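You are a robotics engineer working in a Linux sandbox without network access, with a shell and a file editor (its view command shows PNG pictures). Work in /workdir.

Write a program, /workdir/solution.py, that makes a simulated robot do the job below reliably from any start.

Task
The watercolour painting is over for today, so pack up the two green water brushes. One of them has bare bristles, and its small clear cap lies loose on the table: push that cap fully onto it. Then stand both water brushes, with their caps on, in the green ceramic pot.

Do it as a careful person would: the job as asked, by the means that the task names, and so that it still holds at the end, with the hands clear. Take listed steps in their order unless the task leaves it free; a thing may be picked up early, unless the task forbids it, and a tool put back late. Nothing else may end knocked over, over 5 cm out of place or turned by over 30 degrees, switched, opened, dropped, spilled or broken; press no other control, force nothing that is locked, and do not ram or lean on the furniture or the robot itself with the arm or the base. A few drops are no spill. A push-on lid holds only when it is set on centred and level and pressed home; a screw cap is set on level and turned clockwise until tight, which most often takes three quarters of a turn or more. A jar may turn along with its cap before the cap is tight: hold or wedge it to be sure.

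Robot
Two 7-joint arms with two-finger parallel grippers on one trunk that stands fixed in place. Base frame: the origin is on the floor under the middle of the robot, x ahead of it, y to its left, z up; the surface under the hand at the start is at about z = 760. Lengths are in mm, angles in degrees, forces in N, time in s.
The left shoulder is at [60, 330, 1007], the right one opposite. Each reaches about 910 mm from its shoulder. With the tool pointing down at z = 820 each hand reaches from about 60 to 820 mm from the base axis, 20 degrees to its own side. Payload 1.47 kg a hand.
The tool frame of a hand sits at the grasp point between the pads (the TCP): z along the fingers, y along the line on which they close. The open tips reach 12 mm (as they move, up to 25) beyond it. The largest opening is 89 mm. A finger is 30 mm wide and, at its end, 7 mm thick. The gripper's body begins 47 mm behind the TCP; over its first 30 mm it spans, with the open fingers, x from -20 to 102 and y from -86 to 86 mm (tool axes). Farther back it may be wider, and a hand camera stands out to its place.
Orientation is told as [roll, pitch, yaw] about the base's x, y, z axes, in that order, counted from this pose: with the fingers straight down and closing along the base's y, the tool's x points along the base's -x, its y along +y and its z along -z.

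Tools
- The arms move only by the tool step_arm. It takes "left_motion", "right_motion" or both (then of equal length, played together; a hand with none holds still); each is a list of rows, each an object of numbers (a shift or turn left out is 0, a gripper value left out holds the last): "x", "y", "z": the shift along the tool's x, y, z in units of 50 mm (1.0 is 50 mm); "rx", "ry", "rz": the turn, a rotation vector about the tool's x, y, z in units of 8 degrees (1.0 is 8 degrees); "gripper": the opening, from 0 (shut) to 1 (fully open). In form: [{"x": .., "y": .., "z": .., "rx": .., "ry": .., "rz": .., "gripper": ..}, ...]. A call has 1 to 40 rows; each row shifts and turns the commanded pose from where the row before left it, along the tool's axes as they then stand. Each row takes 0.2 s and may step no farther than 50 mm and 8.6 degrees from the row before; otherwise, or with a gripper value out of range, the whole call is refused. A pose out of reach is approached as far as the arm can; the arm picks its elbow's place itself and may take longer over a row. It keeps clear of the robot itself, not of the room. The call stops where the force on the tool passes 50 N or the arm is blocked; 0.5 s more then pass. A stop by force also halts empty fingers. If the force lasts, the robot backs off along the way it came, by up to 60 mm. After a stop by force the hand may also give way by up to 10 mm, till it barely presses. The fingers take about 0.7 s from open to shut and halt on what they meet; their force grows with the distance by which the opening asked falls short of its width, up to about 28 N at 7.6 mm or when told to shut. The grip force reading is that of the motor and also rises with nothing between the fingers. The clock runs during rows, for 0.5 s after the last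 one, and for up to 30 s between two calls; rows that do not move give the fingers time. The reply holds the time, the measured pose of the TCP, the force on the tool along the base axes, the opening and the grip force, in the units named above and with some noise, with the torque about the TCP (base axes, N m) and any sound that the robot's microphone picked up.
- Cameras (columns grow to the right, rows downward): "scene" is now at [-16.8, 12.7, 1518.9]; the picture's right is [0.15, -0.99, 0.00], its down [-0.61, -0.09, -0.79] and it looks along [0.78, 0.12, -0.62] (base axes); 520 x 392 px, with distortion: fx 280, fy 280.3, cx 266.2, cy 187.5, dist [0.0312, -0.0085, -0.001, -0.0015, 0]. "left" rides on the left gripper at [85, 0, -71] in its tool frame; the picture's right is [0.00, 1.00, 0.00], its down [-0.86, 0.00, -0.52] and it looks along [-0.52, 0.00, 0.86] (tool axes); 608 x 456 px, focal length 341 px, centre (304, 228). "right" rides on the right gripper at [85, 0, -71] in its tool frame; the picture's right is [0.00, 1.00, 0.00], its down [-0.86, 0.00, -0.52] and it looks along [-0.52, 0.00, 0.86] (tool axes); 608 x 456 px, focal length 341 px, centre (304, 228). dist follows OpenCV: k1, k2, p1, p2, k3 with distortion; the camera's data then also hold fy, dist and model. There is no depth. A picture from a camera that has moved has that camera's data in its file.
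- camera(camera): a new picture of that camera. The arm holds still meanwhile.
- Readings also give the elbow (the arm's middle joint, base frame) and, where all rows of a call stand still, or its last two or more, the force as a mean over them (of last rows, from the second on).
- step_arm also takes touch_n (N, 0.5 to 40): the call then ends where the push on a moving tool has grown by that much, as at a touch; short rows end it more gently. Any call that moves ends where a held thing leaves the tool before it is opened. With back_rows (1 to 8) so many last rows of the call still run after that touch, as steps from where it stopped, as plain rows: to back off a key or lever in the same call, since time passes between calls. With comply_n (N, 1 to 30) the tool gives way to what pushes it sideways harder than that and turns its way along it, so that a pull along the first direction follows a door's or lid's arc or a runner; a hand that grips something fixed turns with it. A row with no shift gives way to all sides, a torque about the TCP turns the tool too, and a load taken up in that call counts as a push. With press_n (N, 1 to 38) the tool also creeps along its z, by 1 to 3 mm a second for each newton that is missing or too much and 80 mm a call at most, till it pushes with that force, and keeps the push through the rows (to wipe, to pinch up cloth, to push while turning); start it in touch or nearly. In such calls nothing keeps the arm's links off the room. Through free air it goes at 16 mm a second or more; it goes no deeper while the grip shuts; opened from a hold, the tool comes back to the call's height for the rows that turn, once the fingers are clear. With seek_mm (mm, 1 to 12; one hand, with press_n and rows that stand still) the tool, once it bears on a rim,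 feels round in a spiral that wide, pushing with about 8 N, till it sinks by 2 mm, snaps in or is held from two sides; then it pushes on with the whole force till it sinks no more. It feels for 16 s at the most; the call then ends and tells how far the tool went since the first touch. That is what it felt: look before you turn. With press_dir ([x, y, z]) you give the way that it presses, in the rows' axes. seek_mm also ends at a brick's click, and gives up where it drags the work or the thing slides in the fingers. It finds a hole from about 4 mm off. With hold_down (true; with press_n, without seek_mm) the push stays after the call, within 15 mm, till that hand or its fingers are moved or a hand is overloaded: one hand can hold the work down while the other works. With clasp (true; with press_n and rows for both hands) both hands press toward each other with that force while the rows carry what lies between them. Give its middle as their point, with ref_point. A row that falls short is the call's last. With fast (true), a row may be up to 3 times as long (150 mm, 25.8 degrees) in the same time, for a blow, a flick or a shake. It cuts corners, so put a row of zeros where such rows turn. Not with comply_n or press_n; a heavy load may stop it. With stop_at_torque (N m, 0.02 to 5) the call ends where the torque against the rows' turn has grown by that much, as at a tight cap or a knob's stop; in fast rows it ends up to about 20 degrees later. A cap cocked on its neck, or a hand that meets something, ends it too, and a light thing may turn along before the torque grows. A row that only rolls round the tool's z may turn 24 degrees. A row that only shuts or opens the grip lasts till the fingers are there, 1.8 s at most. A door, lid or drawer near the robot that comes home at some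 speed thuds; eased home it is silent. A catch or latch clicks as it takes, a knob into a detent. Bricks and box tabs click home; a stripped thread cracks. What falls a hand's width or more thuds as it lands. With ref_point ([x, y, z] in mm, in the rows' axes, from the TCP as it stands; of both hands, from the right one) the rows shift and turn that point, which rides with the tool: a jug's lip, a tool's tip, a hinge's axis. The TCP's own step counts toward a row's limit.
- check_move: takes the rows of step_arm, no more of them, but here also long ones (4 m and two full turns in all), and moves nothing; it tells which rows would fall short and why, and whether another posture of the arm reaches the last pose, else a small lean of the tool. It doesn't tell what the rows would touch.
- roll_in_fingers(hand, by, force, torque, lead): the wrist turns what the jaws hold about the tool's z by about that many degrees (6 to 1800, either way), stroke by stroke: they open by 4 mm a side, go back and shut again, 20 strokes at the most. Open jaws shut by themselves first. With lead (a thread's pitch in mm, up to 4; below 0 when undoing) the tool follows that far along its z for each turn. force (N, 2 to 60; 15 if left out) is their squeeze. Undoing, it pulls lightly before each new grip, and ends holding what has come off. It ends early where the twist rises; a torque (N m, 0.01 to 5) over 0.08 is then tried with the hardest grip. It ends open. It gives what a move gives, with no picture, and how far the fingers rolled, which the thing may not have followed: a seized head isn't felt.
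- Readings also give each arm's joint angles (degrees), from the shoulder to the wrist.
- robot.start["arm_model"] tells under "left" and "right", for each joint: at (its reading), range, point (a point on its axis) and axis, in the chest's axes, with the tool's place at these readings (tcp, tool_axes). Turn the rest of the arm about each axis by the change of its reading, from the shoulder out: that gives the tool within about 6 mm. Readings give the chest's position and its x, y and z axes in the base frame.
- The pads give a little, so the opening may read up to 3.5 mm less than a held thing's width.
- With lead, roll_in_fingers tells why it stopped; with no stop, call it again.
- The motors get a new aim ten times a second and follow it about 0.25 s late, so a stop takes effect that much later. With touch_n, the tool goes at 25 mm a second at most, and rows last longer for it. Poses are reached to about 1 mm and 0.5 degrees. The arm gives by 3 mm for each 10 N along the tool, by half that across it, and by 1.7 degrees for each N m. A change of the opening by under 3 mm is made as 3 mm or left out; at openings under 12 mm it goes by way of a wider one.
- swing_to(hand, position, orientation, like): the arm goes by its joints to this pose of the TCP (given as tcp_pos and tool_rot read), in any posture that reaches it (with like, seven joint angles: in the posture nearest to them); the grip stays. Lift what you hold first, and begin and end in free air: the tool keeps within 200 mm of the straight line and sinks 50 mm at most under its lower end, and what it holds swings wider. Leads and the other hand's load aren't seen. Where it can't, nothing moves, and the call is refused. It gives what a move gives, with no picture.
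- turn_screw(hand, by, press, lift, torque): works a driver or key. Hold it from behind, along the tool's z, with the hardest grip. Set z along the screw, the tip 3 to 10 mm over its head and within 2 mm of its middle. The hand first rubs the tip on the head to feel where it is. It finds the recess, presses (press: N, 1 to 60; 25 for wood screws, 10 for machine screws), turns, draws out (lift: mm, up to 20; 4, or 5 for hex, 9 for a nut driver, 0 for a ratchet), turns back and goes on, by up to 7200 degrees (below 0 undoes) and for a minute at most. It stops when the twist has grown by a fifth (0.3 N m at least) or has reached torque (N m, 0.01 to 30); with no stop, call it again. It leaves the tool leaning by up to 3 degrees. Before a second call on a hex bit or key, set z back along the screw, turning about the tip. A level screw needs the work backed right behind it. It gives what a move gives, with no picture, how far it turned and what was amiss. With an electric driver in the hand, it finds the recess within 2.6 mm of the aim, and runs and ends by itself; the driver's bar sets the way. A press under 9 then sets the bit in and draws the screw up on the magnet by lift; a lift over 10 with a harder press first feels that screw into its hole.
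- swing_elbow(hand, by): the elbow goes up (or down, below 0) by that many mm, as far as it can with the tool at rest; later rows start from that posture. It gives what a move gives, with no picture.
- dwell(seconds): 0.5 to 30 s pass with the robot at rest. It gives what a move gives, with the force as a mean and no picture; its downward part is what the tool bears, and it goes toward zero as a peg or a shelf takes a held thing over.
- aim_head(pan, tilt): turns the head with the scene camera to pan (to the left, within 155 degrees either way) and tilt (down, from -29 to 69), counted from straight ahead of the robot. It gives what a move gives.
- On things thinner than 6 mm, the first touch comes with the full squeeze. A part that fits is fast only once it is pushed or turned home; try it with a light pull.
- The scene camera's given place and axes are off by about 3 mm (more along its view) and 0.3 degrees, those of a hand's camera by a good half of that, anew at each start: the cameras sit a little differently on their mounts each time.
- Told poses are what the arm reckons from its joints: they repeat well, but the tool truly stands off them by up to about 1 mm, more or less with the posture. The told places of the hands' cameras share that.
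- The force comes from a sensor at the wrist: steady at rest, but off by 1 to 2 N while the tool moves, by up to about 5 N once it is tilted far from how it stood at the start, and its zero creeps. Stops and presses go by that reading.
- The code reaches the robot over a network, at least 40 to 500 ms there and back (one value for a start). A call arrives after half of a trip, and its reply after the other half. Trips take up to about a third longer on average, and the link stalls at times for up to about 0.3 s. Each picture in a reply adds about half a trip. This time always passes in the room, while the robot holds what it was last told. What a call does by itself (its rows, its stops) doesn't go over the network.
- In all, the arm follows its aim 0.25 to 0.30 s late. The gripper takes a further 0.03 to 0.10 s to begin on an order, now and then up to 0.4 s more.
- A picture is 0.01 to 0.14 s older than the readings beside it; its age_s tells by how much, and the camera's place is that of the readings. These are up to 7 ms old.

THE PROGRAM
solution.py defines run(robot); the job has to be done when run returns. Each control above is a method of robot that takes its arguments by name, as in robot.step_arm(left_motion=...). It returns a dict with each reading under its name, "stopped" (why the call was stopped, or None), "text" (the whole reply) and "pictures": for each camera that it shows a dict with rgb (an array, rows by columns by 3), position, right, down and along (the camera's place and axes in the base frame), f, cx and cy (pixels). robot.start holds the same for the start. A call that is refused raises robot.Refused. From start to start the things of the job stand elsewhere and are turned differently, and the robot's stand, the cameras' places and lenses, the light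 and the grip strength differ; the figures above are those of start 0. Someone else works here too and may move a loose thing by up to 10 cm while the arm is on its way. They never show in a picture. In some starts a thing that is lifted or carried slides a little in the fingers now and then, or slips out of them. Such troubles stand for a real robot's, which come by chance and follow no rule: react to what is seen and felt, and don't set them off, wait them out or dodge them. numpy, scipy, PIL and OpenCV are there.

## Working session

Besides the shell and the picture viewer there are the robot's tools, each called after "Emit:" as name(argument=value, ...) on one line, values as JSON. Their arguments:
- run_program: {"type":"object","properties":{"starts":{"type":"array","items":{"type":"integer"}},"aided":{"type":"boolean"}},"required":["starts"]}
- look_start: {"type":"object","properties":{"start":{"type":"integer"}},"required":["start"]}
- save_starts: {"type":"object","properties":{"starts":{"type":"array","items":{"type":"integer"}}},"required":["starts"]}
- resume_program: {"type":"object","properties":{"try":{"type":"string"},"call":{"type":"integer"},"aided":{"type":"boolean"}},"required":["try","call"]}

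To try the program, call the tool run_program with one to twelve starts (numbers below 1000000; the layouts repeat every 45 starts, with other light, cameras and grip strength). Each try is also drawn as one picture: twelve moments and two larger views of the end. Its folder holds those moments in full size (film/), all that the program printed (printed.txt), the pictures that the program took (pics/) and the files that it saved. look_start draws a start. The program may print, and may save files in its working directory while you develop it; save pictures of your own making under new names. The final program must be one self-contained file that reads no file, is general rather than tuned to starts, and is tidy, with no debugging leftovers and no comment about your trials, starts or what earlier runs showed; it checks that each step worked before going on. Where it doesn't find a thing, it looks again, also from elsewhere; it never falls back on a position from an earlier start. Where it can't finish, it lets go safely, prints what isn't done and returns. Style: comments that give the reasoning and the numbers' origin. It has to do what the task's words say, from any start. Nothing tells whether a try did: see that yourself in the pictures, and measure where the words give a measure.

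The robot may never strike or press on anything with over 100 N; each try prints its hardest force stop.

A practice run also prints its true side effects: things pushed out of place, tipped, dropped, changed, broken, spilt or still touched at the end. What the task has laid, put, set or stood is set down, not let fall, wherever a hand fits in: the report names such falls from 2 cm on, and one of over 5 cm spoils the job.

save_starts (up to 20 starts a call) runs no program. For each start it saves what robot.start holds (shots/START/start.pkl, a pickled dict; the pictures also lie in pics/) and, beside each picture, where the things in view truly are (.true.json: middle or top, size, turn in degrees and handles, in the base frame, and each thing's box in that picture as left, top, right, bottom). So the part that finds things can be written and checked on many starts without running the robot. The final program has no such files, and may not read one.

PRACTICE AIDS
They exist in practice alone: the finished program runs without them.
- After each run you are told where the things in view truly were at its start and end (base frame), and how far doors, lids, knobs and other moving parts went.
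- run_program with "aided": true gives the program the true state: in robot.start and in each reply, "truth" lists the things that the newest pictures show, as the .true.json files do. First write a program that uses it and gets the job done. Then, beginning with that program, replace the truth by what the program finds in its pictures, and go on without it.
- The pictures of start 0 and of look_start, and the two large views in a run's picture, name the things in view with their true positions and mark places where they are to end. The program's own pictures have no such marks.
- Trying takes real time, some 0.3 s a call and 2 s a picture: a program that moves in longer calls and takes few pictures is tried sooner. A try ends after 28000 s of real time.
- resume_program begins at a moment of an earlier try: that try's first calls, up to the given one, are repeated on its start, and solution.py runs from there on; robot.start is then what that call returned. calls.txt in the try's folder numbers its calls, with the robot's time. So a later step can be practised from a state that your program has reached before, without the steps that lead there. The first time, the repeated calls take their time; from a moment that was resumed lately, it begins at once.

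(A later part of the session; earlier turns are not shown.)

```bash
cd /workdir && cat src/10_core.py src/20_vision.py
```

```text
"""Push the loose cap onto the bare water brush, then stand both brushes in the green pot.

The hand cameras map the table in pairs of pictures and find the things by fitting their known shapes.
One hand takes the bare brush and the other the cap; they line them up by sight, push them together by
feel and try the fit with a light pull. Then each brush is taken by its cap and set down in the pot.
Every step is checked. If one fails, the hands lay down what they hold and the job goes on from a fresh look.

Lengths are in mm, angles in degrees and forces in N; places are in the base frame unless said otherwise.
"""
import contextlib
import copy
import functools
import itertools
from collections import namedtuple
from dataclasses import dataclass

import cv2
import numpy as np
from scipy.spatial import cKDTree
from scipy.spatial.transform import Rotation

HANDS = ("left", "right")
SIDE = {"left": 1.0, "right": -1.0}
OTHER = {"left": "right", "right": "left"}
X, Y, Z = np.eye(3)
TABLE = 760.0  # height of the table top, from the robot's description


class Trouble(Exception):
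    """A step did not work; the job is taken up again from a fresh look."""


class Missing(Exception):
    """Something was not found even by a full search; the job can't be finished."""


# ---------------------------------------------------------------- geometry

TOOL_DOWN = np.diag([-1.0, 1.0, -1.0])  # the pose that the robot calls [0, 0, 0]


def unit(v):
    return v / np.linalg.norm(v, axis=-1, keepdims=True)


def heading(degrees):
    """Level unit vector(s) at this angle from the base's x."""
    a = np.radians(degrees)
    return np.stack([np.cos(a), np.sin(a), np.zeros_like(a)], -1)


def bearing(v):
    return float(np.degrees(np.arctan2(v[1], v[0])))


def turn(axis, degrees):
    """Rotation matrix about a unit axis."""
    x, y, z = axis
    k = np.array([[0, -z, y], [z, 0, -x], [-y, x, 0]])
    a = np.radians(degrees)
    return np.eye(3) + np.sin(a) * k + (1 - np.cos(a)) * k @ k


def rotation_vector(matrix):
    return Rotation.from_matrix(matrix).as_rotvec(degrees=True)


def axes(x, z):
    """Right-handed axes with this x, and z as near to the given one as can be."""
    x = unit(x)
    z = unit(z - x * (x @ z))
    return np.stack([x, np.cross(z, x), z], 1)


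class Pose(namedtuple("Pose", "p R")):
    """Place and axes of a tool in the base frame."""

    def to_base(self, points):
        return self.p + np.asarray(points) @ self.R.T

    def to_tool(self, points):
        return (np.asarray(points) - self.p) @ self.R

    def shifted(self, by):
        return Pose(self.p + by, self.R)


class Rod(namedtuple("Rod", "start way")):
    """Axis of a brush (from its tail to its tip) or a cap (from its mouth inward)."""

    def at(self, s):
        return self.start + np.multiply.outer(s, self.way)

    def shifted(self, by):
        return Rod(self.start + by, self.way)

    def distance(self, points, length):
        """How far the points are from the first so many millimetres of the axis."""
        s = np.clip((points - self.start) @ self.way, 0, length)
        return np.linalg.norm(points - self.at(s), axis=-1)

    def in_tool(self, pose):
        return Rod(pose.to_tool(self.start), self.way @ pose.R)

    def in_base(self, pose):
        return Rod(pose.to_base(self.start), pose.R @ self.way)


def pose_for(held, goal, pointing):
    """Tool pose that puts a held rod on the goal, the fingers pointing that way as near as can be."""
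    R = axes(goal.way, pointing) @ axes(held.way, Z).T
    return Pose(goal.start - R @ held.start, R)


# -------------------------------------------------------------- kinematics

class Arm:
    """Kinematics from the robot's arm model, to choose postures before moving."""

    def __init__(self, start, hand):
        model = start["arm_model"][hand]
        chest = Pose(np.array(start["chest position"]), np.array(start["chest axes"]).T)
        self.at = np.array(model["at"])
        self.points = chest.to_base(model["point"])
        self.axes = unit(np.array(model["axis"]) @ chest.R.T)
        self.tool = Pose(chest.to_base(model["tcp"]), chest.R @ np.array(model["tool_axes"]).T)
        # Plans keep 12 degrees from every stop, and the elbow 28 from straight,
        # so that short straight moves from a planned posture still succeed.
        self.low, self.high = (np.array(model["range"]) + [12, -12]).T
        self.low[3] = 28
        self.balked = []  # postures that it failed to get to, so that the next plan differs

    def forward(self, q):
        """Tool pose, joint points and joint axes at these angles."""
        R, t, points, axes_now = np.eye(3), np.zeros(3), [], []
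        for point, axis, angle in zip(self.points, self.axes, q - self.at):
            points.append(R @ point + t)
            axes_now.append(R @ axis)
            step = turn(axis, angle)
            t, R = t + R @ (point - step @ point), R @ step
        return Pose(R @ self.tool.p + t, R @ self.tool.R), np.array(points), np.array(axes_now)

    def solve(self, goal, q):
        """Joint angles near q that reach the goal (damped least squares), or None."""
        q = np.clip(q, self.low, self.high)
        for _ in range(30):
            pose, points, axes_now = self.forward(q)
            # 200 mm weigh as much as one radian.
            error = np.r_[(goal.p - pose.p) / 200, np.radians(rotation_vector(goal.R @ pose.R.T))]
            if np.linalg.norm(error) < 2e-3:
                return q
            jacobian = np.vstack([np.cross(axes_now, pose.p - points).T / 200, axes_now.T])
            for _ in range(2):
                step = jacobian.T @ np.linalg.solve(jacobian @ jacobian.T + 1e-3 * np.eye(6), error)
                jacobian[:, ((q <= self.low) & (step < 0)) | ((q >= self.high) & (step > 0))] = 0
            step *= 0.5 / max(0.5, np.abs(step).max())
            q = np.clip(q + np.degrees(step), self.low, self.high)
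        return None

    def drawn_in(self, pose, q):
        """The pose, or else the nearest one toward the shoulder, that a posture like q reaches; or None."""
        inward = unit((self.points[1] - pose.p) * [1, 1, 0])
        nearer = (pose.shifted(by * inward) for by in range(0, 161, 40))
        return next((p for p in nearer if self.solve(p, q) is not None), None)

    def skeleton(self, q):
        """Points along the links, from the shoulder to the back of the gripper."""
        pose, points, _ = self.forward(q)
        nodes = np.vstack([points[[1, 3, 5, 6]], pose.to_base([0, 0, -170])])
        return np.linspace(nodes[:-1], nodes[1:], 6, axis=1).reshape(-1, 3)

    def strain(self, q, other):
        """Low with the elbow up and half bent, the wrist not in line and the last joint off its stops.

        Links are up to 130 mm thick, so the other arm's skeleton counts from 200 mm on.
        The chest lies behind the shoulders, which are at x = 60, so the wrist has to stay ahead of those.
        """
        links = self.skeleton(q)
        apart = np.inf if other is None else np.linalg.norm(links[:, None] - other, axis=-1).min()
        awkward = ((q[2] / 60) ** 2 + (q[4] / 90) ** 2 + (q[6] / 150) ** 6 + 2 * np.exp(-(q[5] / 18) ** 2)
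                   + np.exp((28 - q[3]) / 12) + np.exp((q[3] - 160) / 8) + 3 * (q[5] < 0))
        crowded = np.exp((190 - apart) / 12) + np.exp((60 - links[-12:, 0].min()) / 25)
        return awkward + crowded + sum(2 * np.exp(-np.abs(q - failed).max() / 15) for failed in self.balked)

    def posture(self, poses, other=None):
        """(strain, angles at the first pose) of the best way through these poses; infinite if none."""
        options = []
        for wrist in ((0, 60, -100), (0, 60, 0), (0, 60, 100), (70, 50, 0), (-70, 50, 0)):
            path = [np.array([0, 30, 0, 95, *wrist], float)]
            for pose in poses:
                q = self.solve(pose, path[-1])
                if q is None or (len(path) > 1 and np.abs(q - path[-1]).max() > 70):
                    break
                path.append(q)
            else:
                options.append((max(self.strain(q, other) for q in path[1:]), path[1]))
        return min(options, key=lambda option: option[0], default=(np.inf, None))


# ----------------------------------------------------------------- pictures

# The hand camera in its tool frame, from the robot's description.
EYE = np.array([85.0, 0.0, -70.0])
LENS = np.array([[0, 1, 0], [-0.856, 0, -0.517], [-0.517, 0, 0.856]]).T  # right, down, along
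FINGER_ROW = 272  # open fingers reach up to about this row of the picture
WOOD = np.array([1.14, 1.0, 0.93])  # the table's red, green and blue to a camera without a cast


def blur(image, sigma):
    return cv2.GaussianBlur(image, (0, 0), sigma)


def sample(image, pixels):
    """The image's values at any array of pixels, which OpenCV takes only as a block of limited height."""
    count = pixels.size // 2
    block = np.zeros((count // 512 + 1, 512, 2), np.float32)
    block.reshape(-1, 2)[:count] = pixels.reshape(-1, 2)
    values = cv2.remap(image, block, None, cv2.INTER_LINEAR).reshape(-1, *image.shape[2:])
    return values[:count].reshape(pixels.shape[:-1] + image.shape[2:])


def best_fit(score, spread, first=1500):
    """Numbers near zero with the highest score, and that score.

    Each round draws its trials round the best of the round before
    (the cross-entropy method); the first round covers the whole spread.
    """
    random = np.random.default_rng(0)
    spread = np.array(spread, float)
    trials = random.uniform(-spread, spread, (first, len(spread)))
    trials[0] = 0
    for _ in range(9):
        values = score(trials)
        elite = trials[np.argsort(-values)[:16]]
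        covariance = np.cov(elite.T) + np.diag((spread / 300) ** 2)
        drawn = random.multivariate_normal(np.zeros(len(spread)), covariance, 288)
        trials = np.vstack([elite, np.tile(elite, (18, 1)) + 0.6 * drawn])
    return elite[0], float(values.max())


class View:
    """A hand camera's picture with its geometry.

    The mount is the camera's error of place in the tool frame; the gains take out its colour cast.
    """

    def __init__(self, picture, mount, gains):
        self.picture, self.rgb = picture, np.asarray(picture["rgb"])
        # The blur evens out grain and the differing sharpness of the cameras; the limit keeps overexposed paper white.
        self.soft = np.minimum(blur(self.rgb.astype(np.float32), 0.8) * gains, 255 * gains.min()).astype(np.float32)
        self.line_maps = {}
        self.R = np.stack([picture[k] for k in ("right", "down", "along")], 1).astype(float)
        R = self.R @ LENS.T
        self.tool = Pose(np.array(picture["position"]) - R @ EYE, R)
        self.eye = self.tool.to_base(EYE + mount)
        self.f = float(picture["f"])
        # OpenCV counts from the middle of the first pixel, the robot from its corner.
        self.centre = np.array([picture["cx"], picture["cy"]]) - 0.5

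    def within(self, pose):
        """The same picture, told in the frame of a tool."""
        view = copy.copy(self)
        view.eye, view.R = pose.to_tool(self.eye), pose.R.T @ self.R
        return view

    def without(self, rod, outline):
        """The same picture with a thing of this outline painted out."""
        view = copy.copy(self)
        view.soft = self.soft.copy()
        for s in np.arange(0, outline[0, -1], 2.0):
            radius = np.interp(s, *outline) / self.pixel(rod.at(s)) + 1
            cv2.circle(view.soft, self.project(rod.at(s)).round().astype(int).tolist(), round(radius), (30, 30, 30), -1)
        return view

    def project(self, points):
        d = (points - self.eye) @ self.R
        return self.centre + self.f * d[..., :2] / np.maximum(d[..., 2:], 1.0)

    def colours(self, points):
        return sample(self.soft, self.project(points))

    def lines(self, width):
        """Above 0 on thin pale lines of about this half width in pixels, below 0 on dark ones."""
        width = round(width * 4) / 4
        if width not in self.line_maps:
            blue = self.rgb[..., 2].astype(np.float32)
            self.line_maps[width] = blur(blue, width) - blur(blue, 2.5 * width)
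        return self.line_maps[width]

    def pixel(self, point):
        """Millimetres that a pixel covers at this point."""
        return float((point - self.eye) @ self.R[:, 2]) / self.f

    def shows(self, points, last_row=FINGER_ROW):
        column, row = np.moveaxis(self.project(points), -1, 0)
        return (column > 2) & (column < self.rgb.shape[1] - 3) & (row > 2) & (row < last_row)

    def onto_level(self, pixels, z):
        d = (np.asarray(pixels, float) - self.centre) / self.f
        rays = np.concatenate([d, np.ones_like(d[..., :1])], -1) @ self.R.T
        return self.eye + rays * (z - self.eye[2]) / rays[..., 2:]


def mount_error(views):
    """How far a camera sits off its told place, from the outline of its open fingertips.

    The fingers stay black while the table passes behind them, so the brightest
    value of each pixel over several pictures gives a clean outline.
    """
    view = views[0].within(views[0].tool)
    brightest = np.max([v.soft.max(2) for v in views], 0)
    # Four edges of a fully open pad: two ends of each, and the way out of the pad.
    edges = np.array([[(15.2, 47, 11.2), (15.2, 50.5, 11.2), (0, 0, 1)],
                      [(15.2, 51.4, 10), (15.2, 51.4, 4), (0, 1, 0)],
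                      [(12, 44.4, 10.7), (-12, 44.4, 10.7), (0, -0.7, 0.7)],
                      [(-13.8, 44.4, 8), (-13.8, 44.4, -9), (0, -1, 0)]])
    edges = np.vstack([edges, edges * [1, -1, 1]])
    points = np.linspace(edges[:, 0], edges[:, 1], 6).reshape(-1, 3)
    out = 0.6 * np.tile(edges[:, 2], (6, 1))

    def score(errors):
        outer, inner = (sample(brightest, view.project(points + k * out - errors[:, None])) for k in (1, -1))
        return np.tanh((outer - inner) / 100).mean(1)

    return best_fit(score, [5, 5, 5])[0]


def colour_gains(views):
    """Factors for red, green and blue that give the table, which fills most of the pictures, its true colour."""
    typical = np.median([view.soft[:FINGER_ROW:4, ::4] for view in views], (0, 1, 2))
    return WOOD * typical[1] / typical


def table_grid(a, b):
    """Points a millimetre apart on the table in picture a; its rows run from camera a toward camera b."""
    along = unit((b.eye - a.eye) * [1, 1, 0])
    across = np.cross(along, Z)
    width = a.rgb.shape[1]
    corners = a.onto_level([(0, 0), (width, 0), (0, FINGER_ROW), (width, FINGER_ROW)], TABLE)
    u, w = corners @ along, corners @ across
    # The 64 mm more at each end of a row are for the stereo matcher, which leaves those strips out.
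    return (np.arange(u.min() - 64, u.max() + 64)[None, :, None] * along
            + np.arange(w.min(), w.max())[:, None, None] * across + TABLE * Z)


def relief(a, b):
    """Points of the table and of what stands on it, from two pictures taken side by side.

    Both are redrawn on the table's plane; there a thing of height h
    is offset between them by base * h / (height of the cameras - h).
    """
    grid, base = table_grid(a, b), np.linalg.norm((b.eye - a.eye)[:2])
    along, across = grid[0, 1] - grid[0, 0], grid[1, 0] - grid[0, 0]

    def evened(view):
        """Exposure and glare differ between the two, so each is scaled by its own local brightness."""
        image = view.rgb.astype(np.float32)
        image *= 150 / (blur(image.mean(-1, keepdims=True), 10)[..., None] + 25)
        return sample(np.minimum(image, 255).astype(np.uint8), view.project(grid))

    # The range reaches down to the floor, or else the floor would be matched wrongly.
    matcher = cv2.StereoSGBM_create(-64, 128, 5, P1=600, P2=3000, disp12MaxDiff=1, uniquenessRatio=12,
                                    speckleWindowSize=80, speckleRange=1, mode=cv2.STEREO_SGBM_MODE_HH4)
    offset = matcher.compute(evened(a), evened(b)).astype(np.float32) / 16
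    # Matching fattens near things by half its window; erosion takes that back, and specks too.
    offset = np.where(offset < -16, np.nan, cv2.erode(np.where(offset < -16, 99, offset), np.ones((3, 3))))
    grid, offset = grid[::2, ::2], offset[::2, ::2]
    points = grid + (a.eye - grid) * (offset / (base + offset))[..., None]
    # Near the edge of either picture the true match may lie outside it.
    inside = (a.shows(grid - 4 * along) & b.shows(grid + 4 * along) & b.shows(grid - 24 * along)
              & a.shows(grid + 8 * across) & a.shows(grid - 8 * across))
    points = points[inside & np.isfinite(offset)]
    return points[b.shows(points)]


def mismatch(a, b, grid):
    """Two maps from 0 to 1 over the grid: where the pictures differ in fine detail, and where a solid thing is.

    Grain, paint and drawings are flat and look the same to both cameras. Clear plastic
    bends them and glints differently for each, but leaves their broad colour as it is.
    """
    def fine(image):
        return image[..., 2] - blur(image[..., 2], 3)

    seen = a.shows(grid) & b.shows(grid)
    first, second = a.colours(grid), b.colours(grid)
    # The told places of the cameras leave up to a millimetre, which the faint grain of the wood takes out.
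    calm = seen & (blur(np.abs(fine(first)) + np.abs(fine(second)), 3) < 12)
    right, down = cv2.phaseCorrelate(*(np.tanh(fine(image) / 6) * calm for image in (first, second)))[0]
    if np.hypot(right, down) < 4:
        second = b.colours(grid + right * (grid[0, 1] - grid[0, 0]) + down * (grid[1, 0] - grid[0, 0]))
    second *= np.median(first[seen]) / np.median(second[seen])  # the exposure differs from picture to picture
    differ = np.abs(fine(first) - fine(second))
    noise = np.median(differ[seen]) + 0.01
    # Strong flat edges never cancel fully, so a quarter of their strength is let pass.
    differ -= noise + 0.25 * np.minimum(np.abs(fine(first)), np.abs(fine(second)))
    colour = blur(first - second, 2)
    colour = np.abs(colour - blur(colour, 15)).max(-1)
    darker = np.minimum(blur(first, 1.5).max(-1), blur(second, 1.5).max(-1))
    return np.tanh(np.maximum(differ, 0) / (4 * noise)), np.clip(np.maximum(colour / 30 - 0.5, 2 - darker / 35), 0, 1)
```

```bash
cd /workdir && cat src/30_things.py src/40_hands.py
```

```text
# ------------------------------------------------------------------- things

# Sizes measured in close pictures. Along a brush, s counts from its tail:
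# mint barrel, brown collar with two beige bands, spigot, black nib, bristles.
BRUSH_OUTLINE = np.array([(0, 4.3), (55, 8.2), (72, 9.2), (80, 8.2), (84, 6.5), (115, 6.5), (117, 4.8),
                          (123, 4.8), (124, 3.5), (130, 2.7), (131, 2.0), (141, 2.0), (148, 0.4)]).T
BARREL_END, BANDS, SEAT, BRUSH_LENGTH = 93.0, (99.0, 109.0), 116.0, 148.0
CAP_OUTLINE = np.array([(0, 6.5), (38, 4.5)]).T
CAP_LENGTH, RING_RADIUS = 38.0, 5.8  # a frosted ring lines its mouth
POT_INNER, POT_OUTER, POT_FLOOR, POT_RIM = 37.0, 41.5, TABLE + 7, TABLE + 100


def lying_brush(tail, direction):
    """It rests on its tail and its belly, so the tip points 3 degrees up."""
    return Rod(np.r_[tail[:2], TABLE + 4.4], unit(heading(direction) + 0.052 * Z))


def lying_cap(mouth, direction):
    return Rod(np.r_[mouth[:2], TABLE + 6.5], unit(heading(direction) - 0.052 * Z))


def mint(colours):
    """Green over red: about 50 on a barrel, 25 on the pot, below 0 on wood."""
    red, green, blue = np.moveaxis(colours, -1, 0)
    return green - red - np.maximum(blue - green, 0)


def around(view, rods, s, aside, toward=0.0):
    """Points at s along each of many rods, aside of its axis and toward the camera."""
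    s, aside, toward = (k.reshape(1, -1, 1) for k in np.broadcast_arrays(s, aside, toward))
    start, way = (np.reshape(k, (-1, 1, 3)) for k in rods)
    across = unit(np.cross(way, view.eye - start))
    return start + s * way + aside * across + toward * np.cross(across, way)


def probe(view, rods, *where):
    return view.colours(around(view, rods, *where))


def across_outline(view, rods, outline, s, gap):
    """Colour just inside the outline less colour just outside it, on both sides."""
    sides, radius = np.array([[-1], [1]]), np.interp(s, *outline)
    return probe(view, rods, s, sides * (radius - gap)) - probe(view, rods, s, sides * (radius + gap))


def half_round(view, rods, s, radius, degrees=(-35, -12, 12, 35)):
    """Colours on the near side of the rods, once across at each s."""
    angles = np.radians(degrees)[:, None]
    colours = probe(view, rods, s, radius * np.sin(angles), radius * np.cos(angles))
    return colours.reshape(len(colours), len(angles), -1, 3)


# A likeness scores many rods at once; its gap tells how far from an edge the colours are probed.

def brush_likeness(view, rods, gap):
    """0.6 to 0.9 where the rods lie on a brush in full view, up to 0.45 on green paint, 0.2 elsewhere."""
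    barrel = mint(across_outline(view, rods, BRUSH_OUTLINE, np.arange(4, 92, 5), gap + 0.6))
    head = across_outline(view, rods, BRUSH_OUTLINE, np.r_[95:115:3, 119, 121, 126, 128, 135, 139], gap)
    ends = mint(half_round(view, rods, BARREL_END + np.outer([-1, 1], [gap, 2.5, 4.5]).ravel(), 6.5)).mean(1)
    tail = mint(probe(view, rods, [1 + gap, -1 - gap], 0))
    band = half_round(view, rods, np.add.outer([0, -3.2, 3.2], BANDS).ravel(), 6.5).mean((1, 3))
    return (0.27 * np.tanh(barrel / 40).mean(1)
            + 0.20 * np.tanh(np.linalg.norm(head, axis=-1) / 90).mean(1)
            + 0.25 * np.tanh((ends[:, :3] - ends[:, 3:]) / 50).mean(1)
            + 0.08 * np.tanh((tail[:, 0] - tail[:, 1]) / 50)
            + 0.20 * np.tanh((band[:, :2] - np.maximum(band[:, 2:4], band[:, 4:])) / 50).mean(1))


def ring_likeness(view, rods, gap):
    """Near 1 where a thin pale line runs all round the mouths of the rods."""
    angles = np.radians(np.arange(7.5, 360, 15))
    points = around(view, rods, 0.0, RING_RADIUS * np.sin(angles), RING_RADIUS * np.cos(angles))
    lines = view.lines(max(0.8, 0.6 / view.pixel(points[0, 0])))
    return np.tanh(sample(lines, view.project(points)) / 8).mean(1)


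def mouth_likeness(view, rods, gap):
    """0.4 to 0.95 where the rods lie on the ring of a cap right before the camera.

    By how the light falls, the ring is paler, darker or only bluer than what lies
    behind it; but it is of one colour, and unlike its two sides in the same way.
    """
    angles = np.radians(np.arange(5, 360, 10))
    pixels = view.project(around(view, rods, 0.0, RING_RADIUS * np.sin(angles), RING_RADIUS * np.cos(angles)))
    along = np.roll(pixels, 1, 1) - np.roll(pixels, -1, 1)
    outward = unit(along[..., ::-1] * [1, -1] + 1e-9) * 1.15 / view.pixel(np.reshape(rods.start, (-1, 3))[0])
    pale_and_blue = np.array([[1 / 3, 1 / 3, 1 / 3], [-1.2, 0, 1.2]]).T
    ring, *sides = (sample(view.soft, pixels + k * outward) @ pale_and_blue for k in (0, 1, -1))
    ridge = np.sqrt(np.maximum((ring - sides).prod(0).sum(-1), 0))
    edges = np.linalg.norm(ring - sides, axis=-1).min(0)
    uneven = np.abs(ring - np.median(ring, 1, keepdims=True)).sum(-1)
    # A ring seen edge-on would fit any thin line.
    roundness = np.abs((unit(view.eye - rods.start) * rods.way).sum(-1))
    return ((0.7 * np.tanh(ridge / 25) + 0.3 * np.tanh(edges / 25) - 0.25 * np.tanh(uneven / 60)).mean(1)
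            - 3 * np.maximum(0, 0.3 - roundness))


def cap_likeness(view, rods, gap):
    """About 0.6 where the rods lie on a loose cap, under 0.45 elsewhere; weighted to part the two best."""
    lines = view.lines(max(0.8, 0.6 / view.pixel(np.reshape(rods.start, (-1, 3))[0])))

    def line(*where):
        return sample(lines, view.project(around(view, rods, *where)))

    angles = np.radians(np.arange(-82.5, 90, 15))
    aside, toward = RING_RADIUS * np.sin(angles), RING_RADIUS * np.cos(angles)
    s, sides = np.arange(5, 37, 2.5), np.array([[-1], [1]])
    wall = np.interp(s, *CAP_OUTLINE) - 0.55
    walls = np.tanh(-line(s, sides * wall) / 4).mean(1)
    step = probe(view, rods, s, sides * (wall - gap)) - probe(view, rods, s, sides * (wall + gap + 1))
    tip = s > 21
    glints = line(s[tip], wall[tip] * np.linspace(-0.6, 0.6, 5)[:, None], 0.6 * wall[tip]).reshape(len(step), 5, -1)
    return (0.22 * np.tanh(line(0, aside, toward) / 8).mean(1)  # the pale ring
            + 0.05 * np.tanh(np.abs(line(0, aside, -toward)) / 8).mean(1)  # its underside
            + 0.07 * walls + 0.23 * np.abs(walls)  # mostly darker than the table, on dark wood paler
            + 0.12 * np.tanh(-step[..., 0] / 12).mean(1)  # less red than the table
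            + 0.06 * np.tanh((step[..., 2] - step[..., 0]) / 8).mean(1)  # and greyer
            + 0.08 * np.tanh(glints.max(1) / 8).mean(1)
            + 0.08 * np.tanh(-line(2.7, [-6, 6]) / 8).mean(1)  # dark notches behind the ring
            - 0.09 * np.tanh(np.abs(line([[-7], [-10], [45], [48]], [-4, 0, 4])) / 6).mean(1))  # nothing past its ends


def fit_rod(likeness, views, guess, pivot, shifts=(), swings=(), first=1500, trust=0.0):
    """The rod near the guess that looks most like the thing in these pictures, and its score.

    The rod's point at s = pivot may move by about each of the shifts, and its direction
    may change by about each of the swings. Going all that way costs as much as the trust.
    """
    basis = np.array([np.r_[k, 0, 0, 0] for k in shifts] + [np.r_[0, 0, 0, k] for k in swings])
    gaps = [max(0.7, 1.3 * view.pixel(guess.at(pivot))) for view in views]

    def rods(trials):
        change = trials @ basis
        way = unit(guess.way + change[..., 3:])
        return Rod(guess.at(pivot) + change[..., :3] - pivot * way, way)

    def score(trials):
        seen = np.mean([likeness(view, rods(trials), gap) for view, gap in zip(views, gaps)], 0)
        return seen - trust * (trials ** 2).sum(1)

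    best, value = best_fit(score, np.ones(len(basis)), first)
    return rods(best), value


def fit_lying(likeness, views, guess, pivot, shift, swing):
    side = np.cross(Z, guess.way)
    return fit_rod(likeness, views, guess, pivot, (shift * X, shift * Y), (swing * side,))


def mint_bars(view):
    """Middle and direction of each mint blob of a barrel's size.

    A barrel has 1.6 times as much green as red, the pot 1.25 and the table 0.9.
    The higher limit parts a barrel from the pot; the lower finds it in glare.
    """
    red, green, blue = np.moveaxis(view.soft + 8, -1, 0)
    for ratio in (1.2, 1.38, 1.05):
        mask = (green > ratio * red) & (green > 0.97 * blue) & (green < 1.4 * blue) & (green > 45)
        mask = cv2.morphologyEx(mask.astype(np.uint8), cv2.MORPH_CLOSE, np.ones((3, 3)))
        _, labels, stats, _ = cv2.connectedComponentsWithStats(mask)
        for label in np.flatnonzero(stats[1:, cv2.CC_STAT_AREA] > 200) + 1:
            points = view.onto_level(np.argwhere(labels == label)[:, ::-1], TABLE + 8)
            middle = points.mean(0)
            _, spread, directions = np.linalg.svd(points - middle, full_matrices=False)
            length, width = spread[:2] * np.sqrt(12 / len(points))  # of a bar with this spread
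            if 55 < length < 115 and 8 < width < 30:
                yield middle, directions[0]


def find_brushes(view, known):
    """Brushes that lie on the table, each with its score: mint blobs, or rods known from before, that fit the model."""
    centroid = 51  # of the barrel, from its tail
    found = []
    for middle, way in [*mint_bars(view), *((rod.at(centroid), rod.way) for rod in known)]:
        if view.shows(middle, view.rgb.shape[0]) and all(rod.distance(middle, BARREL_END) > 8 for rod, _ in found):
            guesses = [lying_brush(middle - centroid * end, bearing(end)) for end in (way, -way)]
            rod, score = max((fit_lying(brush_likeness, [view], guess, centroid, 12, 0.1) for guess in guesses),
                             key=lambda fit: fit[1])
            if score > 0.53:
                found.append((rod, score))
    return found


def fit_cap(pair, middle, way):
    """The cap that fits best near this middle, and its score: lying either way round, or on either end."""
    half = CAP_LENGTH / 2
    lying = [fit_lying(cap_likeness, pair, lying_cap(middle - half * end, bearing(end)), half, 7, 0.2)
             for end in (way, -way)]
    # On end, only its ring shows; but then all of it, and to both cameras at just that height.
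    on_end = [fit_rod(ring_likeness, pair, Rod(np.r_[middle[:2], z], end), 0, (22 * X, 22 * Y), first=5000)
              for z, end in ((TABLE + 1, Z), (TABLE + CAP_LENGTH, -Z))]
    return max(lying + [fit for fit in on_end if fit[1] > 0.9], key=lambda fit: fit[1])


def sheerness(pair, rod):
    """How bright the darker parts of a cap's place are beside the table: over 0.7 for a cap, up to 0.4 for a cord."""
    s, aside = np.arange(4, 36, 2), np.arange(-5, 6)[:, None]
    return np.mean([np.percentile(probe(view, rod, s, aside)[..., 0], 20) / np.median(view.soft[:FINGER_ROW, :, 0])
                    for view in pair])


SURE_CAP = 1.0  # a cap mostly scores 1.05 to 1.45; drawings and the edges of boards reach 0.98


def find_caps(pair, brushes):
    """Places where a loose cap may lie, each with a score.

    Clear plastic shows too little in one picture to be told from paint and drawings. So the
    places to try are cap-sized patches where two pictures disagree, with quiet table round them.
    """
    grid = table_grid(*pair)
    free = np.all([view.shows(grid) for view in pair] + [rod.distance(grid + 6 * Z, 155) > 13 for rod in brushes], 0)
    differ, solid, free = (cv2.resize((k * free).astype(np.float32), None, fx=0.5, fy=0.5, interpolation=cv2.INTER_AREA)
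                           for k in (*mismatch(*pair, grid), 1))
    grid = grid[::2, ::2]
    offsets = grid[:35, :35] - grid[17, 17]

    def mean(image, where, least):
        total, share = (cv2.filter2D(k, -1, where / where.sum(), borderType=cv2.BORDER_CONSTANT) for k in (image, free))
        return total / np.maximum(share, least)

    ways, scores = heading(np.arange(0, 180, 15.0)), []
    for way in ways:
        along, across = np.abs(offsets @ way), np.abs(offsets @ np.cross(Z, way))
        body, margin, border = ((along < a) & (across < b) for a, b in ((20, 7), (25, 11), (32, 17)))
        scores.append(mean(differ - 2 * solid, body, 0.75) - 1.5 * mean(differ, border & ~margin, 0.5))
    best, found = np.max(scores, 0), []
    for _ in range(4):
        row, column = np.unravel_index(np.argmax(best), best.shape)
        if best[row, column] < 0.15:
            break
        rod, likeness = fit_cap(pair, grid[row, column], ways[np.argmax(scores, 0)[row, column]])
        if all(brush.distance(rod.at(CAP_LENGTH / 2), 155) > 8 for brush in brushes):
            found.append((rod, float(best[row, column]) + likeness - 0.35 * (sheerness(pair, rod) < 0.5)))
        cv2.circle(best, (int(column), int(row)), 12, 0, -1)
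    return found


RINGED = 0.95  # in close pictures a capped brush gives 1.25 or more, a bare one 0.7 or less


def seat_paleness(view, rod):
    """How pale a brush is where a cap's ring would sit: 0 like the brown of its collar, 1 like its beige bands."""
    s = np.arange(95, 118.6, 0.5)
    # The darkest of the probes across, so that glints and the background don't count.
    blue = half_round(view, rod, s, 6.3, (-25, -12, 0, 12, 25))[0, ..., 2].min(0)
    brown, beige = blue[s < 113].min(), blue[s < 112].max()
    return (blue[s > 114].max() - brown) / max(beige - brown, 10)


def pot_likeness(view, centres, gap):
    """Mean over the rim: a green ring, paler than the inside and unlike what lies beyond."""
    round_ = heading(np.arange(0, 360, 10.0))
    middle = (POT_INNER + POT_OUTER) / 2
    inner, rim, outer = (view.colours(centres[:, None] + r * round_)
                         for r in (POT_INNER - gap - 1, middle, POT_OUTER + gap + 1))
    greenish = np.clip(mint(rim) / (rim[..., 1] + 10) / 0.12, -1, 1)
    paler = np.tanh((rim - inner).mean(-1) / 25)
    unlike = np.tanh(np.linalg.norm(rim - outer, axis=-1) / 50)
    return (np.minimum(greenish, paler) * 0.7 + np.minimum(greenish, unlike) * 0.3).mean(1)


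def find_pot(view, near=None):
    """Middle of the pot's rim and its score, from the whole picture or within 130 mm of a point."""
    if near is None:
        pixels = np.mgrid[10:view.rgb.shape[1]:3, 10:view.rgb.shape[0]:3].reshape(2, -1).T
        centres = view.onto_level(pixels, POT_RIM)
    else:
        centres = near + np.mgrid[-130:131:3, -130:131:3, 0:1].reshape(3, -1).T
    # Only places with green on most of the rim need the full test.
    rim = view.colours(centres[:, None] + 39 * heading(np.arange(0, 360, 45.0)))
    centres = centres[np.argsort(-np.clip(mint(rim), 0, 10).sum(1))[:2500]]
    gap = view.pixel(centres[0])
    rough = centres[np.argmax(pot_likeness(view, centres, gap))]
    shift, score = best_fit(lambda t: pot_likeness(view, rough + t @ [X, Y], gap), [4, 4], 200)
    return rough + shift @ [X, Y], score


def shows_pot(view, place):
    """Whether the pot is still there. Only an offset across the line of sight is told well by one picture."""
    pot, score = find_pot(view, place)
    return score > 0.45 and np.linalg.norm(np.cross(pot - place, unit(place - view.eye))) < 7


def find_standing(pair, pot):
    """Brushes that stand in the pot on their tails, from two pictures taken above it."""
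    def rods(trials):
        """From where they stand on the floor and where they cross the plane of the rim."""
        foot = np.r_[pot[:2], POT_FLOOR + 3] + trials[..., :2] @ [X, Y]
        return Rod(foot, unit(pot + trials[..., 2:] @ [X, Y] - foot))

    def score(trials):
        in_wall = np.linalg.norm(trials.reshape(-1, 2, 2), axis=-1).max(1) > POT_INNER - 2
        return np.mean([brush_likeness(view, rods(trials), 1.3 * view.pixel(pot)) for view in pair], 0) - in_wall

    found = []
    while len(found) < 2:
        best, value = best_fit(score, [POT_INNER - 2] * 4, 16000)
        if value < 0.23:  # an empty pot scores about 0.14, a half hidden brush over 0.3
            break
        found.append(rods(best))
        pair = [view.without(found[-1], BRUSH_OUTLINE) for view in pair]
    return found


@dataclass(frozen=True, eq=False)
class Kind:
    """What the job needs to know of a cap, a bare brush or a capped one."""
    name: str
    outline: np.ndarray
    lying: object  # its rod when it lies on the table
    likeness: object
    least: float  # the likeness from which a close picture is taken to show it
    holds: tuple  # places s for the middle of the pads; the first is the one to work with
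    facing: int  # 1 if the hand's camera is then on the side of growing s
    lean: float  # degrees that the working grip may lean along the thing
    roll: float  # and round it

    @property
    def length(self):
        return self.outline[0, -1]

    def radius(self, s):
        """The greatest under pads that are centred at s."""
        return np.interp(s + np.linspace(-15, 15, 7), *self.outline).max()


# The cap is held with its mouth flush with the pads' edge, so that its widest part bears
# and the pads keep off the brush's collar. The bare brush is held on its belly, where the push
# wedges it tighter. A capped brush is held by its cap, the only part that stays above
# the pot's rim. Each time the camera is on the side where the work is.
CAP = Kind("cap", CAP_OUTLINE, lying_cap, cap_likeness, 0.33, (15.5, 10, 6, 2, 19, 24, 29), -1, 0, 0)
BARE = Kind("bare brush", BRUSH_OUTLINE, lying_brush, brush_likeness, 0.48, (66, 52, 38, 24, 12, 100), 1, 8, 7)
CAPPED = Kind("capped brush", np.c_[BRUSH_OUTLINE[:, :5], CAP_OUTLINE + [[SEAT], [0]]],
              lying_brush, brush_likeness, 0.48, (128, 142, 114, 100, 66, 52, 38, 24, 12), -1, 16, 14)


@dataclass(eq=False)
class Thing:
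    kind: Kind
    rod: Rod  # in the base frame; in the tool's while it is held
    seen_closely: bool = False
    paleness: float = RINGED  # of a brush's seat

    def middle(self):
        return self.rod.at(self.kind.length / 2)

    def surface(self):
        s = np.arange(0, self.kind.length + 1, 3.0)
        frame = axes(self.rod.way, np.cross(self.rod.way, [1, 2, 3]))
        ring = heading(np.arange(0, 360, 45.0))[:, :2] @ frame[:, 1:].T
        return (self.rod.at(s)[:, None] + np.interp(s, *self.kind.outline)[:, None, None] * ring).reshape(-1, 3)


# -------------------------------------------------------------------- hands

PAD_HALF, PAD_THICK, PAD_TIP = 15.0, 7.0, 25.0  # half width; thickness; reach of nearly shut tips
WIDE_OPEN = 89.0


def hand_boxes(opening):
    """One half of a gripper as boxes (x, x, y, y, z, z) in the tool frame; the pad comes first."""
    w = opening / 2
    return np.array([(-PAD_HALF, PAD_HALF, w, w + PAD_THICK, -13, PAD_TIP),
                     (-8, 8, w, w + 13, -17, 18),  # the pad's backing
                     (-8, 8, w, w + 38, -32, -13), (-8, 8, 0, 66 + w / 2, -60, -30),  # links
                     (-20, 30, 0, 52, -160, -47), (-55, -20, 0, 15, -120, -80),  # body
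                     (30, 80, 0, 10, -125, -85), (76, 104, 0, 15, -97, -63),  # camera on its stalk
                     (-45, 45, 0, 45, -330, -120)]).reshape(-1, 3, 2)  # wrist


def box_corners(boxes):
    corners = np.array([corner for box in boxes for corner in itertools.product(*box)])
    return np.vstack([corners, corners * [1, -1, 1]])


def hand_points(opening):
    """Points all over a gripper, in its tool frame."""
    return box_corners(np.linspace(*np.moveaxis(hand_boxes(opening), -1, 0), 4, axis=-1))


def distances(pose, opening, points, limit):
    """How far the points are from the gripper; most of those beyond the limit are left out."""
    local = pose.to_tool(points)
    local[:, 1] = np.abs(local[:, 1])
    local = local[np.all((local > np.array([-55, 0, -330]) - limit) & (local < np.array([104, 90, 25]) + limit), 1)]
    low, high = np.moveaxis(hand_boxes(opening), -1, 0)
    gaps = np.maximum(np.maximum(low - local[:, None], local[:, None] - high), 0)
    return np.sqrt((gaps ** 2).sum(-1).min(-1))


def clearance(pose, opening, points, limit=60.0):
    """Least distance from the gripper to the points, up to the limit."""
    return float(distances(pose, opening, points, limit).min(initial=limit))


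def between_pads(pose, thing):
    """Whether its axis runs between the pads, well in from their edges."""
    across, _, depth = pose.to_tool(thing.rod.at(np.arange(2, thing.kind.length - 1))).T
    return np.any((np.abs(across) < PAD_HALF - 3) & (depth < PAD_TIP - 4))


def lowest(pose, opening):
    return float(pose.to_base(box_corners(hand_boxes(opening)))[:, 2].min())


def between(a, b, step=45.0):
    """Poses on the straight way from a to b, within the limits of a row (50 mm, 8.6 degrees)."""
    twist = rotation_vector(a.R.T @ b.R)
    count = max(1, int(np.ceil(max(np.linalg.norm(b.p - a.p) / step, np.linalg.norm(twist) / 8))))
    return [Pose(a.p + k * (b.p - a.p), a.R @ Rotation.from_rotvec(k * twist, degrees=True).as_matrix())
            for k in np.arange(1, count + 1) / count]


def through(poses, step=45.0):
    return [pose for a, b in zip(poses, poses[1:]) for pose in between(a, b, step)]


def rows_along(poses):
    """The rows of step_arm that lead from the first of the poses through the others."""
    return [dict(zip(("x", "y", "z", "rx", "ry", "rz"),
                     map(float, np.r_[a.to_tool(b.p) / 50, rotation_vector(a.R.T @ b.R) / 8])))
            for a, b in zip(poses, poses[1:])]


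def viewpoint(point, direction, slant, distance):
    """Tool pose whose camera sees the point from that direction, slant degrees off the vertical.

    The line of sight lies 18 degrees off the tool's z, which puts the point
    in the middle of the part of the picture that the fingers leave free.
    """
    side = heading(direction)
    R = turn(np.cross(side, Z), 18 - slant) @ axes(side, -Z)
    return Pose(point - R @ (EYE + distance * turn(Y, -18) @ Z), R)


class Rig:
    """The robot with its latest readings."""

    def __init__(self, robot):
        self.robot = robot
        self.state = dict(robot.start)
        self.arms = {hand: Arm(robot.start, hand) for hand in HANDS}
        self.mounts = {hand: np.zeros(3) for hand in HANDS}
        self.gains = {hand: np.ones(3) for hand in HANDS}

    def call(self, tool, **arguments):
        try:
            reply = getattr(self.robot, tool)(**arguments)
        except self.robot.Refused as refusal:
            raise Trouble(f"{tool} was refused: {refusal}") from None
        self.state.update(reply)
        return reply

    def read(self, hand, name):
        return np.array(self.state[f"{hand}_{name}"], float)

    def pose(self, hand):
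        R = Rotation.from_euler("xyz", self.read(hand, "tool_rot"), degrees=True).as_matrix()
        return Pose(self.read(hand, "tcp_pos"), R @ TOOL_DOWN)

    def width(self, hand):
        return float(self.read(hand, "gripper_width"))

    def mean_force(self, hand):
        self.call("dwell", seconds=0.5)
        return self.read(hand, "wrist_force")

    def look(self, hand):
        return View(self.call("camera", camera=hand)["pictures"][hand], self.mounts[hand], self.gains[hand])

    def grip(self, hand, opening):
        self.call("step_arm", **{hand + "_motion": [{"gripper": opening / WIDE_OPEN}]})
        return self.width(hand)

    def move(self, hand, *goals, step=45.0, **options):
        """Straight through the goals; tells why it was stopped, if it was."""
        now = self.pose(hand)
        # A last row that stands still lets the arm settle before it is read.
        rows = rows_along([now] + through([now, *goals], step)) + [{}]
        for first in range(0, len(rows), 40):
            stopped = self.call("step_arm", **{hand + "_motion": rows[first:first + 40]}, **options)["stopped"]
            if stopped:
                return stopped
        return None

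    def is_at(self, hand, goal, within):
        """Within so many millimetres, and as many degrees."""
        now = self.pose(hand)
        return max(np.linalg.norm(now.p - goal.p), np.linalg.norm(rotation_vector(now.R.T @ goal.R))) < within

    def settle(self, hand, *goals, within=0.8, step=45.0):
        """Go through the goals, and make good what the arm falls short of the last."""
        for way in (goals, goals[-1:], goals[-1:]):
            stopped = self.move(hand, *way, step=step)
            if stopped:
                raise Trouble(f"the {hand} arm was stopped: {stopped}")
            if self.is_at(hand, goals[-1], within):
                return
        if not self.is_at(hand, goals[-1], 3 * within):
            raise Trouble(f"the {hand} arm did not get where it should")

    def swing(self, hand, goal, joints):
        angles = Rotation.from_matrix(goal.R @ TOOL_DOWN).as_euler("xyz", degrees=True)
        self.call("swing_to", hand=hand, position=goal.p.tolist(), orientation=angles.tolist(), like=joints.tolist())
```

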